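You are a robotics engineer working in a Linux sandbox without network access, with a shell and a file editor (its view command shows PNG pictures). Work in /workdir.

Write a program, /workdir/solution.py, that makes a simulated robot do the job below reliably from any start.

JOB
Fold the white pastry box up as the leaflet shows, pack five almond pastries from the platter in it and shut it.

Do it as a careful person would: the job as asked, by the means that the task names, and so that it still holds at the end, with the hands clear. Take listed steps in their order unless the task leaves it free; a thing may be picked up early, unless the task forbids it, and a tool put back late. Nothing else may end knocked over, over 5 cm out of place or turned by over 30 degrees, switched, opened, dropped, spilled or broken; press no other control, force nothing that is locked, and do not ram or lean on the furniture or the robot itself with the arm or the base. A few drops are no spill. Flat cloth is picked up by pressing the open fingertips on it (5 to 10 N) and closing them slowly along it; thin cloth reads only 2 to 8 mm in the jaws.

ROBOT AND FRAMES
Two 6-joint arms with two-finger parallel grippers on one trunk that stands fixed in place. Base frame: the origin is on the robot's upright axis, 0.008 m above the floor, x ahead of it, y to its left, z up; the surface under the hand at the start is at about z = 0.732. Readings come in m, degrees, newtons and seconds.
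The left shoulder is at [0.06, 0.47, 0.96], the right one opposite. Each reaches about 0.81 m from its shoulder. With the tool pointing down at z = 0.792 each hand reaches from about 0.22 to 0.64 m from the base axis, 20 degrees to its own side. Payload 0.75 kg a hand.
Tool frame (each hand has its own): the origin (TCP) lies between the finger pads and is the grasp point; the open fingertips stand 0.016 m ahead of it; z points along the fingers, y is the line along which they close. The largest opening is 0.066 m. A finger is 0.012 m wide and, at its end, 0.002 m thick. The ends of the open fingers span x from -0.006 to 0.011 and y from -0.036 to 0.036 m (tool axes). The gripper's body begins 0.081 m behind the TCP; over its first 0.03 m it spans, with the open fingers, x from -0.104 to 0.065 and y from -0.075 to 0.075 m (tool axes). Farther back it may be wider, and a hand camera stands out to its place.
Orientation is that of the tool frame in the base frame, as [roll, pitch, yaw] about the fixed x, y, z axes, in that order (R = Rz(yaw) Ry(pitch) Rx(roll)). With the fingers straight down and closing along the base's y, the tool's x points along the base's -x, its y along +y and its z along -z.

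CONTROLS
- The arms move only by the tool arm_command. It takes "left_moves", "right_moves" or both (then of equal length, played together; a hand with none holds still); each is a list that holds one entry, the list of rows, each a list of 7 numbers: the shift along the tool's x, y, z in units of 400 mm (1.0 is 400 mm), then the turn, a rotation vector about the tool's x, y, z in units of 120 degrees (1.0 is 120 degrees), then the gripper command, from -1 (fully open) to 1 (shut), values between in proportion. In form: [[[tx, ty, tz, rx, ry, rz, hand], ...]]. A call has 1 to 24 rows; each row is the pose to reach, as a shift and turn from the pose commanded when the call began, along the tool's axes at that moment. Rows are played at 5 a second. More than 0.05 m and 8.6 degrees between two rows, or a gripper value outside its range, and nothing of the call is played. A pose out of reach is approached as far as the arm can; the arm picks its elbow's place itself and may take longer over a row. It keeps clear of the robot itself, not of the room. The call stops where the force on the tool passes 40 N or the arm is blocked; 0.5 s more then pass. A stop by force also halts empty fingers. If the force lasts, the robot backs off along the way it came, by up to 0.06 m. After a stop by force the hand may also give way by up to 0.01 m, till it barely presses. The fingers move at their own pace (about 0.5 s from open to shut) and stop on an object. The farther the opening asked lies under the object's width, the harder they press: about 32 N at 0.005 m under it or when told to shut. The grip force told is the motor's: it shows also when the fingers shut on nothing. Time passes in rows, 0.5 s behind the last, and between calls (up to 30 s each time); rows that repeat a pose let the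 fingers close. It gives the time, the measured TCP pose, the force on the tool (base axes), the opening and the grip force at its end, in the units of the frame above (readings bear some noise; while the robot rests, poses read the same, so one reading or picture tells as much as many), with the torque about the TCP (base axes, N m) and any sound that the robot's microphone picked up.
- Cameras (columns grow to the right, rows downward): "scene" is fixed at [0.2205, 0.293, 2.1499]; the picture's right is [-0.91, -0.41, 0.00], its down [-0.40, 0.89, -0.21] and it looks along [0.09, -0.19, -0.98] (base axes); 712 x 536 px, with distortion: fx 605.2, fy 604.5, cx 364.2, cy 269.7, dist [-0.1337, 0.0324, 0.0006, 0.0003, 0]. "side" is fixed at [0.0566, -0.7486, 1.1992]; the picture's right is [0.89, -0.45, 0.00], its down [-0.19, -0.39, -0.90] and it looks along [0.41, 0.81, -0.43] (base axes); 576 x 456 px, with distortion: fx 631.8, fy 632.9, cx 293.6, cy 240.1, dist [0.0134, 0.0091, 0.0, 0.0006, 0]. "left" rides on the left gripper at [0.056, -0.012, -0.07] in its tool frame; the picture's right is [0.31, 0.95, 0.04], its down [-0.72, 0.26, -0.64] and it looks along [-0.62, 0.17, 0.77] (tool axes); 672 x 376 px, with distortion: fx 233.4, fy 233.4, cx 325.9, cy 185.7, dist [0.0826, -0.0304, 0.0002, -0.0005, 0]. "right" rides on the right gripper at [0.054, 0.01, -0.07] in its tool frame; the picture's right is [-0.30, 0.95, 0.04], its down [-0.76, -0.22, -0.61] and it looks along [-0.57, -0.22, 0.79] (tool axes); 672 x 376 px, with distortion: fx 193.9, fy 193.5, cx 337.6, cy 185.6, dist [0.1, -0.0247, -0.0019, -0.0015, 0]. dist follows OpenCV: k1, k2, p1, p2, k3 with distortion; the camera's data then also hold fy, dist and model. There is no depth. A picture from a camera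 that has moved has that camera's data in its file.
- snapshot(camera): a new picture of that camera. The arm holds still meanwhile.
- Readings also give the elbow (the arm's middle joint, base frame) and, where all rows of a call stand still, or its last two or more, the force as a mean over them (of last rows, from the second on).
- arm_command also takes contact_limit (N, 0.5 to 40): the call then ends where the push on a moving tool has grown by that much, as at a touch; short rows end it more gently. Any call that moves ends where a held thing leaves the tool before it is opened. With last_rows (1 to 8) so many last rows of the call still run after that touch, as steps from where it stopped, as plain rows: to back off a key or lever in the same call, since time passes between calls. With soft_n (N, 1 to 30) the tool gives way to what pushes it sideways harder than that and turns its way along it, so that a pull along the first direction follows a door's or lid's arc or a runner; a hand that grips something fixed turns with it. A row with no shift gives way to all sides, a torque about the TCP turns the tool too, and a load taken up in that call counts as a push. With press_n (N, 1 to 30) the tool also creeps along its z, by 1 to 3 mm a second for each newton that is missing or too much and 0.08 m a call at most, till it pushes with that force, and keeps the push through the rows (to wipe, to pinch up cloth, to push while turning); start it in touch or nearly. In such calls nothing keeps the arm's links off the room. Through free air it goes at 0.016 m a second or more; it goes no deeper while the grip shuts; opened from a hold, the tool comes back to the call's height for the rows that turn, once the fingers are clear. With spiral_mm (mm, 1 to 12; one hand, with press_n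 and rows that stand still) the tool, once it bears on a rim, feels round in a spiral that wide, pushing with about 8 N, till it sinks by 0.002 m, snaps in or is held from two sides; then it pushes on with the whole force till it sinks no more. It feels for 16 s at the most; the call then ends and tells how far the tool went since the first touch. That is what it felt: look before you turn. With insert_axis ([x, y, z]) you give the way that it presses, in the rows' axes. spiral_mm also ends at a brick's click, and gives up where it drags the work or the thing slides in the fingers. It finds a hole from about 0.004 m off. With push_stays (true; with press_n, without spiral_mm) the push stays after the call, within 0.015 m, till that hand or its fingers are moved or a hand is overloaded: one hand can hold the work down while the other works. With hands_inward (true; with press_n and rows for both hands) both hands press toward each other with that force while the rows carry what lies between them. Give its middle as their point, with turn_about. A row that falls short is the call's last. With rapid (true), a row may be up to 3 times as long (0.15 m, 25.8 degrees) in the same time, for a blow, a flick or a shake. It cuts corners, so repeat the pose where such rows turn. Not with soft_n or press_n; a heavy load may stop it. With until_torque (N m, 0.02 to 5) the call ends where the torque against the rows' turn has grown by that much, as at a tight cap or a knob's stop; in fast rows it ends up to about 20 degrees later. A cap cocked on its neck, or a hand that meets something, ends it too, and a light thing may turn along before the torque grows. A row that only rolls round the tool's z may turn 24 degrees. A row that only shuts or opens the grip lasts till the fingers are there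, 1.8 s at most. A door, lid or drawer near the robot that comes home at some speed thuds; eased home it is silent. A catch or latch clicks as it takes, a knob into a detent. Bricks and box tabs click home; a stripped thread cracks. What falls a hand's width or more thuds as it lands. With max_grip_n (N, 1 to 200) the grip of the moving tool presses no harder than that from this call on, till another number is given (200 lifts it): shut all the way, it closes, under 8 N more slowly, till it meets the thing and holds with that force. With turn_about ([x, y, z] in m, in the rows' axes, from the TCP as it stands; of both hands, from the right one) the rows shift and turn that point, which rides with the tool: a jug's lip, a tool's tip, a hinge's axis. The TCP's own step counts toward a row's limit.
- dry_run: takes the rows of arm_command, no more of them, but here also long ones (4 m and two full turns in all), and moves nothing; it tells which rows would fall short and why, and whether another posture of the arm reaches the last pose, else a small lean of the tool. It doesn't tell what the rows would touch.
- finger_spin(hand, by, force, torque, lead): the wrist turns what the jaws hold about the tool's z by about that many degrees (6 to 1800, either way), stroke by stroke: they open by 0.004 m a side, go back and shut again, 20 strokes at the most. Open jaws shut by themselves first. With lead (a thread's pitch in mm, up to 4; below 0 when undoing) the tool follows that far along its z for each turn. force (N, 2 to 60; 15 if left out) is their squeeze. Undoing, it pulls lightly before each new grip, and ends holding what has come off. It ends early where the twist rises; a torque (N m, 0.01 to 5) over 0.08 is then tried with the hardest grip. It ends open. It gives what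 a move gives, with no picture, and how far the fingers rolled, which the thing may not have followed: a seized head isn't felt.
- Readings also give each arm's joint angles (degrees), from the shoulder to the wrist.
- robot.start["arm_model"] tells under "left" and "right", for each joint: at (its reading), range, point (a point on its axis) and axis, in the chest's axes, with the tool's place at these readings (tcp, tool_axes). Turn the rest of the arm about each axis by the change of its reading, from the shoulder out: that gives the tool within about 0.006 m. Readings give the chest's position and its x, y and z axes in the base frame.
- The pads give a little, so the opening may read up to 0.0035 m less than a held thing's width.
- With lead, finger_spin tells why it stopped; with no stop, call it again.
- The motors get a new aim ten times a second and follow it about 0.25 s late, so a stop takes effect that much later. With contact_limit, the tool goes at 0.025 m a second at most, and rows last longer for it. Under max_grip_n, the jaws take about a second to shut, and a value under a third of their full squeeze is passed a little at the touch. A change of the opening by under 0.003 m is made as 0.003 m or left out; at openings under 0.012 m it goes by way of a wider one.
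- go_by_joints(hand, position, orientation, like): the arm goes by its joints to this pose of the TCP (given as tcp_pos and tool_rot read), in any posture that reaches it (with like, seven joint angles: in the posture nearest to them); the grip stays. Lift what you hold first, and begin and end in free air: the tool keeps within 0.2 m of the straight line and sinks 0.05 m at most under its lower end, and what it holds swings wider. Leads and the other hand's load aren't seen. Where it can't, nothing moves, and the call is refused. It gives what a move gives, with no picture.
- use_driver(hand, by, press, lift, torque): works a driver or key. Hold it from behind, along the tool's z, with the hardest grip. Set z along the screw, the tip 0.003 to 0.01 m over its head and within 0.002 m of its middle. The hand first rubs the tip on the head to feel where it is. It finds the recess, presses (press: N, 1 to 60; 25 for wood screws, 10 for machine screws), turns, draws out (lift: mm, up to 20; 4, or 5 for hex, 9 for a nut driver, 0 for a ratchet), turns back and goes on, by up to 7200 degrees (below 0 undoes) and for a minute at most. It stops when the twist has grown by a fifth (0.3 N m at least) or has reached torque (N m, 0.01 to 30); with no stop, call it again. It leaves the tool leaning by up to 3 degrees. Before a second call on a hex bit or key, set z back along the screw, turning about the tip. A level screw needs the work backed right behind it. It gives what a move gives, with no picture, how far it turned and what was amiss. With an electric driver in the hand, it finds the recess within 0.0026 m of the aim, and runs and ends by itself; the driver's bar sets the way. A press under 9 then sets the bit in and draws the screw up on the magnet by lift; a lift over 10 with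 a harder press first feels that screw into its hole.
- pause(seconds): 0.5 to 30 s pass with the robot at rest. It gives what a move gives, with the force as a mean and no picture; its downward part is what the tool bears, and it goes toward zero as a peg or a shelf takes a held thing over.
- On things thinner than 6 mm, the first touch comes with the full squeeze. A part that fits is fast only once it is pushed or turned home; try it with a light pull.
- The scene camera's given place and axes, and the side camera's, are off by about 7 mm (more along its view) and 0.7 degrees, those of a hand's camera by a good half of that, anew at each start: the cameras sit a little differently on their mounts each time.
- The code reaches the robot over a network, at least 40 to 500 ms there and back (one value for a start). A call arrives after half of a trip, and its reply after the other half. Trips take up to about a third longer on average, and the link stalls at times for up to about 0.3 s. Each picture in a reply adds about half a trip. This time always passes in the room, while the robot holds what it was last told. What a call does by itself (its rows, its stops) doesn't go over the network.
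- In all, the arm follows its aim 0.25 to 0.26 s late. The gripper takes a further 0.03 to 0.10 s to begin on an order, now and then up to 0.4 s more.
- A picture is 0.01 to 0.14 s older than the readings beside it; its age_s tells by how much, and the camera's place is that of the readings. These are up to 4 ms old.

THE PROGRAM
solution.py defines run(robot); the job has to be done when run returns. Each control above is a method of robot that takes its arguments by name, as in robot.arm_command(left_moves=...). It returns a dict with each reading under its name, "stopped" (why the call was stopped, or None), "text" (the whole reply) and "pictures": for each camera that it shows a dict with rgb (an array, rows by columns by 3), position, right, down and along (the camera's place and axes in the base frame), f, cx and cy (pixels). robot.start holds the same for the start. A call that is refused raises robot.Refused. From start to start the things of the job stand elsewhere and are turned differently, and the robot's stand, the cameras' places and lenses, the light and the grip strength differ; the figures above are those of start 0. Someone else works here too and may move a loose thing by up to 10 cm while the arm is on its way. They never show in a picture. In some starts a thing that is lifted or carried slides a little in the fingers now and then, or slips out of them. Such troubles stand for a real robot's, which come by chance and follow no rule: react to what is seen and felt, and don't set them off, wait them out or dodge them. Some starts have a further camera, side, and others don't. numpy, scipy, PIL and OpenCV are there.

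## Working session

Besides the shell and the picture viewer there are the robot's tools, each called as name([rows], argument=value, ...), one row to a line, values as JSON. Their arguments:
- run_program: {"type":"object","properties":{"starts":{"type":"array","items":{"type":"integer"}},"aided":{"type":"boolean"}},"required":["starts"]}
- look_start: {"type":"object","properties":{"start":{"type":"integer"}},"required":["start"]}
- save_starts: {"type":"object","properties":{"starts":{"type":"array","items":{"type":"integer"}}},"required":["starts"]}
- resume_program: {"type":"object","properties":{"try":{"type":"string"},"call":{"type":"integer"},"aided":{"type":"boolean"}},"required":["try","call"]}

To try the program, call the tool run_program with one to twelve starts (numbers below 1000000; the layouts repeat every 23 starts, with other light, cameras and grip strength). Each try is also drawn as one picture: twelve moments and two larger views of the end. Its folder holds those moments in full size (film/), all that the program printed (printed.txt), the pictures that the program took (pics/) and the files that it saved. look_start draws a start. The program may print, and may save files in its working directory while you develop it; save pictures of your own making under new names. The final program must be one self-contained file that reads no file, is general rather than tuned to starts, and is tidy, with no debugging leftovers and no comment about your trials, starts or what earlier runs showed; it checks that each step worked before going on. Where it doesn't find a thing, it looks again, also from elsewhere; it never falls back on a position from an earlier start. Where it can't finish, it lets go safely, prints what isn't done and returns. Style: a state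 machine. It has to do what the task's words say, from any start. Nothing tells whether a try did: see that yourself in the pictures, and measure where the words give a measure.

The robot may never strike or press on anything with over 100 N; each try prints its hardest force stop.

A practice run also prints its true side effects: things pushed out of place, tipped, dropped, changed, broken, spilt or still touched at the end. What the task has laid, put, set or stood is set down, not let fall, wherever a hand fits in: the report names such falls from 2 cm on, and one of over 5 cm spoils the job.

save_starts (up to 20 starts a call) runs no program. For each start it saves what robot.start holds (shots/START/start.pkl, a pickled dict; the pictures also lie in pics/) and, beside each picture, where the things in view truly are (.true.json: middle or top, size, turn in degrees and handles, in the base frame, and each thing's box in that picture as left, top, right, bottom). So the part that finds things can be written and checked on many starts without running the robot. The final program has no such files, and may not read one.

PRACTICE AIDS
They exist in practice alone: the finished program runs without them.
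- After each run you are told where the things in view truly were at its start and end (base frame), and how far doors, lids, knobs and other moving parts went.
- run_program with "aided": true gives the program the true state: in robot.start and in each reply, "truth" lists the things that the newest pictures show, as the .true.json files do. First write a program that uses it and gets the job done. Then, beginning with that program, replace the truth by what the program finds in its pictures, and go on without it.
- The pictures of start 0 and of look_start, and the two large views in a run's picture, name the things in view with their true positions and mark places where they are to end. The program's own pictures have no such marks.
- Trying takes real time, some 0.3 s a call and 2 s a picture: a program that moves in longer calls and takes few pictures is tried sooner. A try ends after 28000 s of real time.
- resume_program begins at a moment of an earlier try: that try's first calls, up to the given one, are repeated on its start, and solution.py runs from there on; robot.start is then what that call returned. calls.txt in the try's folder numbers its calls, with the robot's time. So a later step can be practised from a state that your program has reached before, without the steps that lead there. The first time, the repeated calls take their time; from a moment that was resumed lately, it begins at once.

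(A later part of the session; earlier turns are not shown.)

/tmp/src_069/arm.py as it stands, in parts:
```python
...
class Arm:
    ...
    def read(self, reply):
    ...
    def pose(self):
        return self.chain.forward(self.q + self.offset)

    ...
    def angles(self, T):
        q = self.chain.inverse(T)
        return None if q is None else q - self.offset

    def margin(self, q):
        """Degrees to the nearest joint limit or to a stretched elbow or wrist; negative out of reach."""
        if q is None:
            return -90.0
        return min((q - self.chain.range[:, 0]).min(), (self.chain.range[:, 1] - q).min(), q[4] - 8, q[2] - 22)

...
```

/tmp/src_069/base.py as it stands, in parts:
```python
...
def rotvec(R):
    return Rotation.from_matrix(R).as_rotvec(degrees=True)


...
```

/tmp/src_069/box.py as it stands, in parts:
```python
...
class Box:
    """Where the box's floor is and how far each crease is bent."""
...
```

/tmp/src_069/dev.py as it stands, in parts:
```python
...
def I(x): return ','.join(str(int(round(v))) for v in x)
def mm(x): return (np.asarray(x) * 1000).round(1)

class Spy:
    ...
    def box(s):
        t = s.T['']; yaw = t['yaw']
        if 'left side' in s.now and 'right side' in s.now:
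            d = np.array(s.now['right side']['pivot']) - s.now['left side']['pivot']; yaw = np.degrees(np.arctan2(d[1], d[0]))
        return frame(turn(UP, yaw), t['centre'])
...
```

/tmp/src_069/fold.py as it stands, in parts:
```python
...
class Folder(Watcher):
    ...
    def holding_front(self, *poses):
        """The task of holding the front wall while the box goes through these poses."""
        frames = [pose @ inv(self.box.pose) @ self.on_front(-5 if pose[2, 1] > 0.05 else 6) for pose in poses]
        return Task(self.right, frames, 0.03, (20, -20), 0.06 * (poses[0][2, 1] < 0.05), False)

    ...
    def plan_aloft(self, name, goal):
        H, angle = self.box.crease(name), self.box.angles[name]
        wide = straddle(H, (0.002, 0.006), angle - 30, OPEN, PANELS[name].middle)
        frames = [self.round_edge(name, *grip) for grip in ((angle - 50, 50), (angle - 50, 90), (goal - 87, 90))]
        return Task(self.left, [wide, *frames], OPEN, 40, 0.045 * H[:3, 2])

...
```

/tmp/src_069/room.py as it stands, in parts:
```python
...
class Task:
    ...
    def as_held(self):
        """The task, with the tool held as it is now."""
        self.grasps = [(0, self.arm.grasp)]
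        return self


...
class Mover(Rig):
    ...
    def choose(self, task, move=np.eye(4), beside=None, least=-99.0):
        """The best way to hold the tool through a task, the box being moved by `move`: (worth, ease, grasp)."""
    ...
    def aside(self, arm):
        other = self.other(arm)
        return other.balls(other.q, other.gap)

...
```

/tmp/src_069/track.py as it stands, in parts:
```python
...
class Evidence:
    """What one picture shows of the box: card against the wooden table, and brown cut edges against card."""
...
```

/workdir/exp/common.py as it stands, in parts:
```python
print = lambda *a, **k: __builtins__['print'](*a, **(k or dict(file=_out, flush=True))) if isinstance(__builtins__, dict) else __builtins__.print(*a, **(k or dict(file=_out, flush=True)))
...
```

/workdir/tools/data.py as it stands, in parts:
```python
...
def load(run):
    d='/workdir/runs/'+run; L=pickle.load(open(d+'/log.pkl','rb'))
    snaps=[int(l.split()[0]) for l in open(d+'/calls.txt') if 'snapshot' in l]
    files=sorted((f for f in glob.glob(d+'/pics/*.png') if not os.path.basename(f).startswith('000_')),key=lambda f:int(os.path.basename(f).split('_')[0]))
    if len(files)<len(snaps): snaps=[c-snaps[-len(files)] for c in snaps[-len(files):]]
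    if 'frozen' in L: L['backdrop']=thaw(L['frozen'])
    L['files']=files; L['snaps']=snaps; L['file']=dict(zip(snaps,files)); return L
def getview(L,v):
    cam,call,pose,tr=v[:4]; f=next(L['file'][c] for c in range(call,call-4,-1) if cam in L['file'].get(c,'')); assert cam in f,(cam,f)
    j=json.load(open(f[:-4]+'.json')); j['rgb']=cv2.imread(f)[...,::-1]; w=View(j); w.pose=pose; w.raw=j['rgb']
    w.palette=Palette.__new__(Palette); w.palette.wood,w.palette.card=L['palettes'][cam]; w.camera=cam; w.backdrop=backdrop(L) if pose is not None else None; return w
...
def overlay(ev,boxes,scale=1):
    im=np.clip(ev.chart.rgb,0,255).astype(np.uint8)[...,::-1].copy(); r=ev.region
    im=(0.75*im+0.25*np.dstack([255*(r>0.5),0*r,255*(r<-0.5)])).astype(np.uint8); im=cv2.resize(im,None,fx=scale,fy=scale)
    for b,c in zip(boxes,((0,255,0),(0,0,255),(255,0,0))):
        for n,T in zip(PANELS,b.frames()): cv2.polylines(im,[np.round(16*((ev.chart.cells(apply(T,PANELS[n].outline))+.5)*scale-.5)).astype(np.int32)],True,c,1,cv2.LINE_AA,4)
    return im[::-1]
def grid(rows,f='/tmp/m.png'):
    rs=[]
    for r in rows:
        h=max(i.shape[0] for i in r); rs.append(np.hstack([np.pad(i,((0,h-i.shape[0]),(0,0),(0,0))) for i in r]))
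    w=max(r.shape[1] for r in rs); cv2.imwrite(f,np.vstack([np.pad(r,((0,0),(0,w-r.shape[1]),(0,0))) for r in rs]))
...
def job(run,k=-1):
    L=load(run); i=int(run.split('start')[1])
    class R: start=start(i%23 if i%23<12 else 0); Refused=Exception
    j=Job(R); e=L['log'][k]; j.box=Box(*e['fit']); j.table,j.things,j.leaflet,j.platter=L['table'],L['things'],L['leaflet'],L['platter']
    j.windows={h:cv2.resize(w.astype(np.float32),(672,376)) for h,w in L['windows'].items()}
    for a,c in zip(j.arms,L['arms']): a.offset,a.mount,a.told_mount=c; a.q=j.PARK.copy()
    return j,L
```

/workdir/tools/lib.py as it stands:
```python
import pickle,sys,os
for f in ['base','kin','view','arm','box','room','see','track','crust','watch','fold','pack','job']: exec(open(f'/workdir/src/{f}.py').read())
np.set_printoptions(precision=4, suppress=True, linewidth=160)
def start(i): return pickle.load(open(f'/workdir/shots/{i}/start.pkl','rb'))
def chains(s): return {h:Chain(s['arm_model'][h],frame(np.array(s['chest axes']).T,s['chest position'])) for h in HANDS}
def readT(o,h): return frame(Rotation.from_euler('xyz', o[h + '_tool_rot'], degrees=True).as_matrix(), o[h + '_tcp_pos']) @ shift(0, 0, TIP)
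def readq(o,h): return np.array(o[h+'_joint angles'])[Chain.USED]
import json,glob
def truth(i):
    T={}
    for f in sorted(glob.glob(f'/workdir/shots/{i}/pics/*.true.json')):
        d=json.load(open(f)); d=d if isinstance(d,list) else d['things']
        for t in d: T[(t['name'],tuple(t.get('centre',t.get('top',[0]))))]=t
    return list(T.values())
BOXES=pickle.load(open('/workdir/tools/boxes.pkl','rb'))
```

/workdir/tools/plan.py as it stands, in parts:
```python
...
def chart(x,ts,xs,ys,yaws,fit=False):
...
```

View /tmp/m.png

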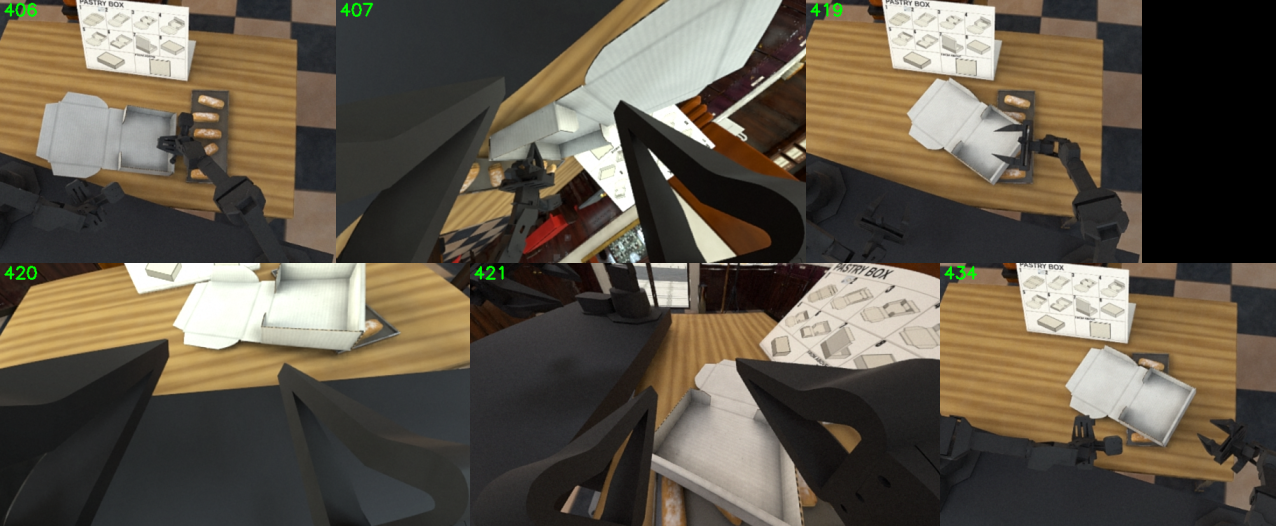

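```bash
cd /workdir; cat > /tmp/a.py <<'E'
exec(open('/workdir/tools/data.py').read()); P=print; I=lambda x:np.round(x); mm=lambda x:x*1000
import re
for run in ('069_start22','069_start17','069_start21','066_start8','066_start27','066_start3'):
    lines=open(f'/workdir/runs/{run}/out.txt').read().split('\n'); k=[i for i,l in enumerate(lines) if l.startswith('While folding the wings')][0]
    l=[l for l in lines[:k] if 'fold_aloft' in l][-1]; call=int(l.split()[0]); name=l.split('fold_aloft ')[1].strip(); pres=[l for l in lines[:k] if 'present' in l][-1]
    L=load(run); i=[i for i,e in enumerate(L['log']) if e['call']==call][0]; j,L=job(run,i); e=L['log'][i]; j.backdrop=L['backdrop']
    out=[]
    for c,G in j.holding_front(j.box.pose).grasps:
        j.right.grasp=G; q=j.right.angles(e['tips'][1]@G)
        if j.right.margin(q)<0: continue
        j.right.q=q; j.right.gap=.008
        out.append((round(j.choose(j.holding_front(j.box.pose).as_held())[1],2), round(j.choose(j.plan_aloft(name,140 if 'wing' in name else 98),beside=j.aside(j.left))[1],2)))
    print(run,call,name,pres,'->',I(mm(j.box.pose[:3,3])),I(rotvec(j.box.pose[:3,:3])),'left alone',round(j.choose(j.plan_aloft(name,140 if 'wing' in name else 98))[1],2),np.array(out).tolist())
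E
OMP_NUM_THREADS=1 python3 /tmp/a.py; grep -B6 -A5 -m1 "^While" runs/069_start19/out.txt | cut -c1-150
```

```text
069_start22 407 far wing present 0.8 3 373,109,780 22,4,18 -> [376.  99. 781.] [25.  4. 16.] left alone 0.76 [[-0.23, 0.76], [-0.12, 0.76]]
069_start17 415 near wing present 0.8 1 348,82,743 0,0,-5 -> [376.  64. 768.] [ 12.  -3. -12.] left alone -0.73 [[0.04, -0.73], [1.0, -0.73], [1.0, -0.73], [1.0, -0.73]]
069_start21 427 near wing present 0.8 1 356,99,748 0,0,2 -> [400.  72. 776.] [12. -4. -9.] left alone -0.88 [[1.0, -0.88], [1.0, -0.88], [1.0, -0.88], [1.0, -0.88]]
066_start8 446 near wing present 0.8 3 374,116,750 0,0,14 -> [383. 102. 786.] [23.  2. 15.] left alone -0.53 [[0.81, -0.53], [0.91, -0.53]]
066_start27 397 near wing present 0.8 1 374,121,732 0,0,12 -> [418. 118. 756.] [18. -4. -0.] left alone -2.44 [[0.46, -2.44], [0.24, -2.44], [0.08, -2.44], [-2.19, -2.44]]
066_start3 476 near wing present 0.8 1 345,91,782 29,5,19 -> [353.  88. 779.] [31.  7. 18.] left alone 0.77 [[-0.29, 0.77], [-0.16, 0.77], [-0.07, 0.77], [-2.18, 0.77]]
502 t1242 >> lift_lid
509 lifted l108,190,78 e2,1,-1 F14,-6,-4 g2/22  
517 see m0.078 B363,71 5 back=22 fw=85
517 t1284 >> stand_lid
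526 up l1,40,190 e1,1,2 F-7,8,1 g40/0  
537 see m0.104 B363,71 5 back=42 lid=8
While raising the lid: the box doesn't look as it should
551 see m0.103 B363,71 5 back=42 lid=8
While raising the lid: the box doesn't look as it should
566 see m0.105 B363,71 5 back=42 lid=8
While raising the lid: the box doesn't look as it should
Not done: raising the lid, packing the pastries, shutting the box
```

```bash
cd /workdir; grep -o "see m[0-9.]*" runs/069_start19/out.txt | cut -c6- | tr '\n' ' '; cat > /tmp/a.py <<'E'
exec(open('/workdir/tools/data.py').read())
row=[]
for run,call in (('069_start19',517),('069_start19',566)):
    L=load(run); e=[e for e in L['log'] if e['call']==call][0]; v=getview(L,e['views'][0]); b=Box(*e['fit']); ev=Evidence(v,[b]); row+=[np.clip(ev.chart.rgb,0,255).astype(np.uint8)[::-1,:,::-1],overlay(ev,[b])]
grid([[cv2.resize(i,None,fx=.8,fy=.8) for i in row]])
E
OMP_NUM_THREADS=1 python3 /tmp/a.py
```

```text
0.043 0.045 0.038 0.042 0.032 0.031 0.031 0.029 0.035 0.033 0.074 0.072 0.068 0.040 0.038 0.038 0.031 0.050 0.067 0.063 0.049 0.055 0.059 0.064 0.073 0.072 0.069 0.072 0.075 0.078 0.104 0.103 0.105 
```

View /tmp/m.png

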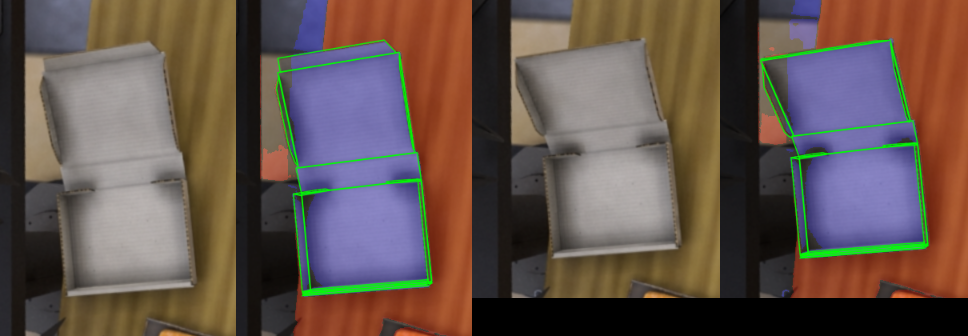

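save_starts(starts=[12,13,14,15,16,17,18,19,20,21,22,42,43,65,66,88,89])

```text
shots/12: start.pkl, pics/000_scene.true.json, pics/000_right.true.json, pics/000_left.true.json, pics/000_side.true.json
shots/13: start.pkl, pics/000_scene.true.json, pics/000_right.true.json, pics/000_left.true.json, pics/000_side.true.json
shots/14: start.pkl, pics/000_scene.true.json, pics/000_right.true.json, pics/000_left.true.json, pics/000_side.true.json
shots/15: start.pkl, pics/000_scene.true.json, pics/000_right.true.json, pics/000_left.true.json, pics/000_side.true.json
shots/16: start.pkl, pics/000_scene.true.json, pics/000_right.true.json, pics/000_left.true.json, pics/000_side.true.json
shots/17: start.pkl, pics/000_scene.true.json, pics/000_right.true.json, pics/000_left.true.json, pics/000_side.true.json
shots/18: start.pkl, pics/000_scene.true.json, pics/000_right.true.json, pics/000_left.true.json, pics/000_side.true.json
shots/19: start.pkl, pics/000_scene.true.json, pics/000_right.true.json, pics/000_left.true.json, pics/000_side.true.json
shots/20: start.pkl, pics/000_scene.true.json, pics/000_right.true.json, pics/000_left.true.json, pics/000_side.true.json
shots/21: start.pkl, pics/000_scene.true.json, pics/000_right.true.json, pics/000_left.true.json, pics/000_side.true.json
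shots/22: start.pkl, pics/000_scene.true.json, pics/000_right.true.json, pics/000_left.true.json, pics/000_side.true.json
shots/42: start.pkl, pics/000_scene.true.json, pics/000_right.true.json, pics/000_left.true.json, pics/000_side.true.json
shots/43: start.pkl, pics/000_scene.true.json, pics/000_right.true.json, pics/000_left.true.json, pics/000_side.true.json
shots/65: start.pkl, pics/000_scene.true.json, pics/000_right.true.json, pics/000_left.true.json, pics/000_side.true.json
shots/66: start.pkl, pics/000_scene.true.json, pics/000_right.true.json, pics/000_left.true.json, pics/000_side.true.json
shots/88: start.pkl, pics/000_scene.true.json, pics/000_right.true.json, pics/000_left.true.json, pics/000_side.true.json
shots/89: start.pkl, pics/000_scene.true.json, pics/000_right.true.json, pics/000_left.true.json, pics/000_side.true.json
```

```bash
cd /workdir && wc -l src/*.py && ls runs | tail -15
```

```text
   205 src/arm.py
    89 src/base.py
   162 src/box.py
    68 src/crust.py
    58 src/dev.py
   560 src/fold.py
   137 src/job.py
    74 src/kin.py
   168 src/pack.py
   285 src/room.py
   166 src/see.py
   142 src/track.py
   139 src/view.py
   220 src/watch.py
  2473 total
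066_start3
066_start8
067_start11
068_start2
069_start12
069_start13
069_start14
069_start15
069_start16
069_start17
069_start18
069_start19
069_start20
069_start21
069_start22
```

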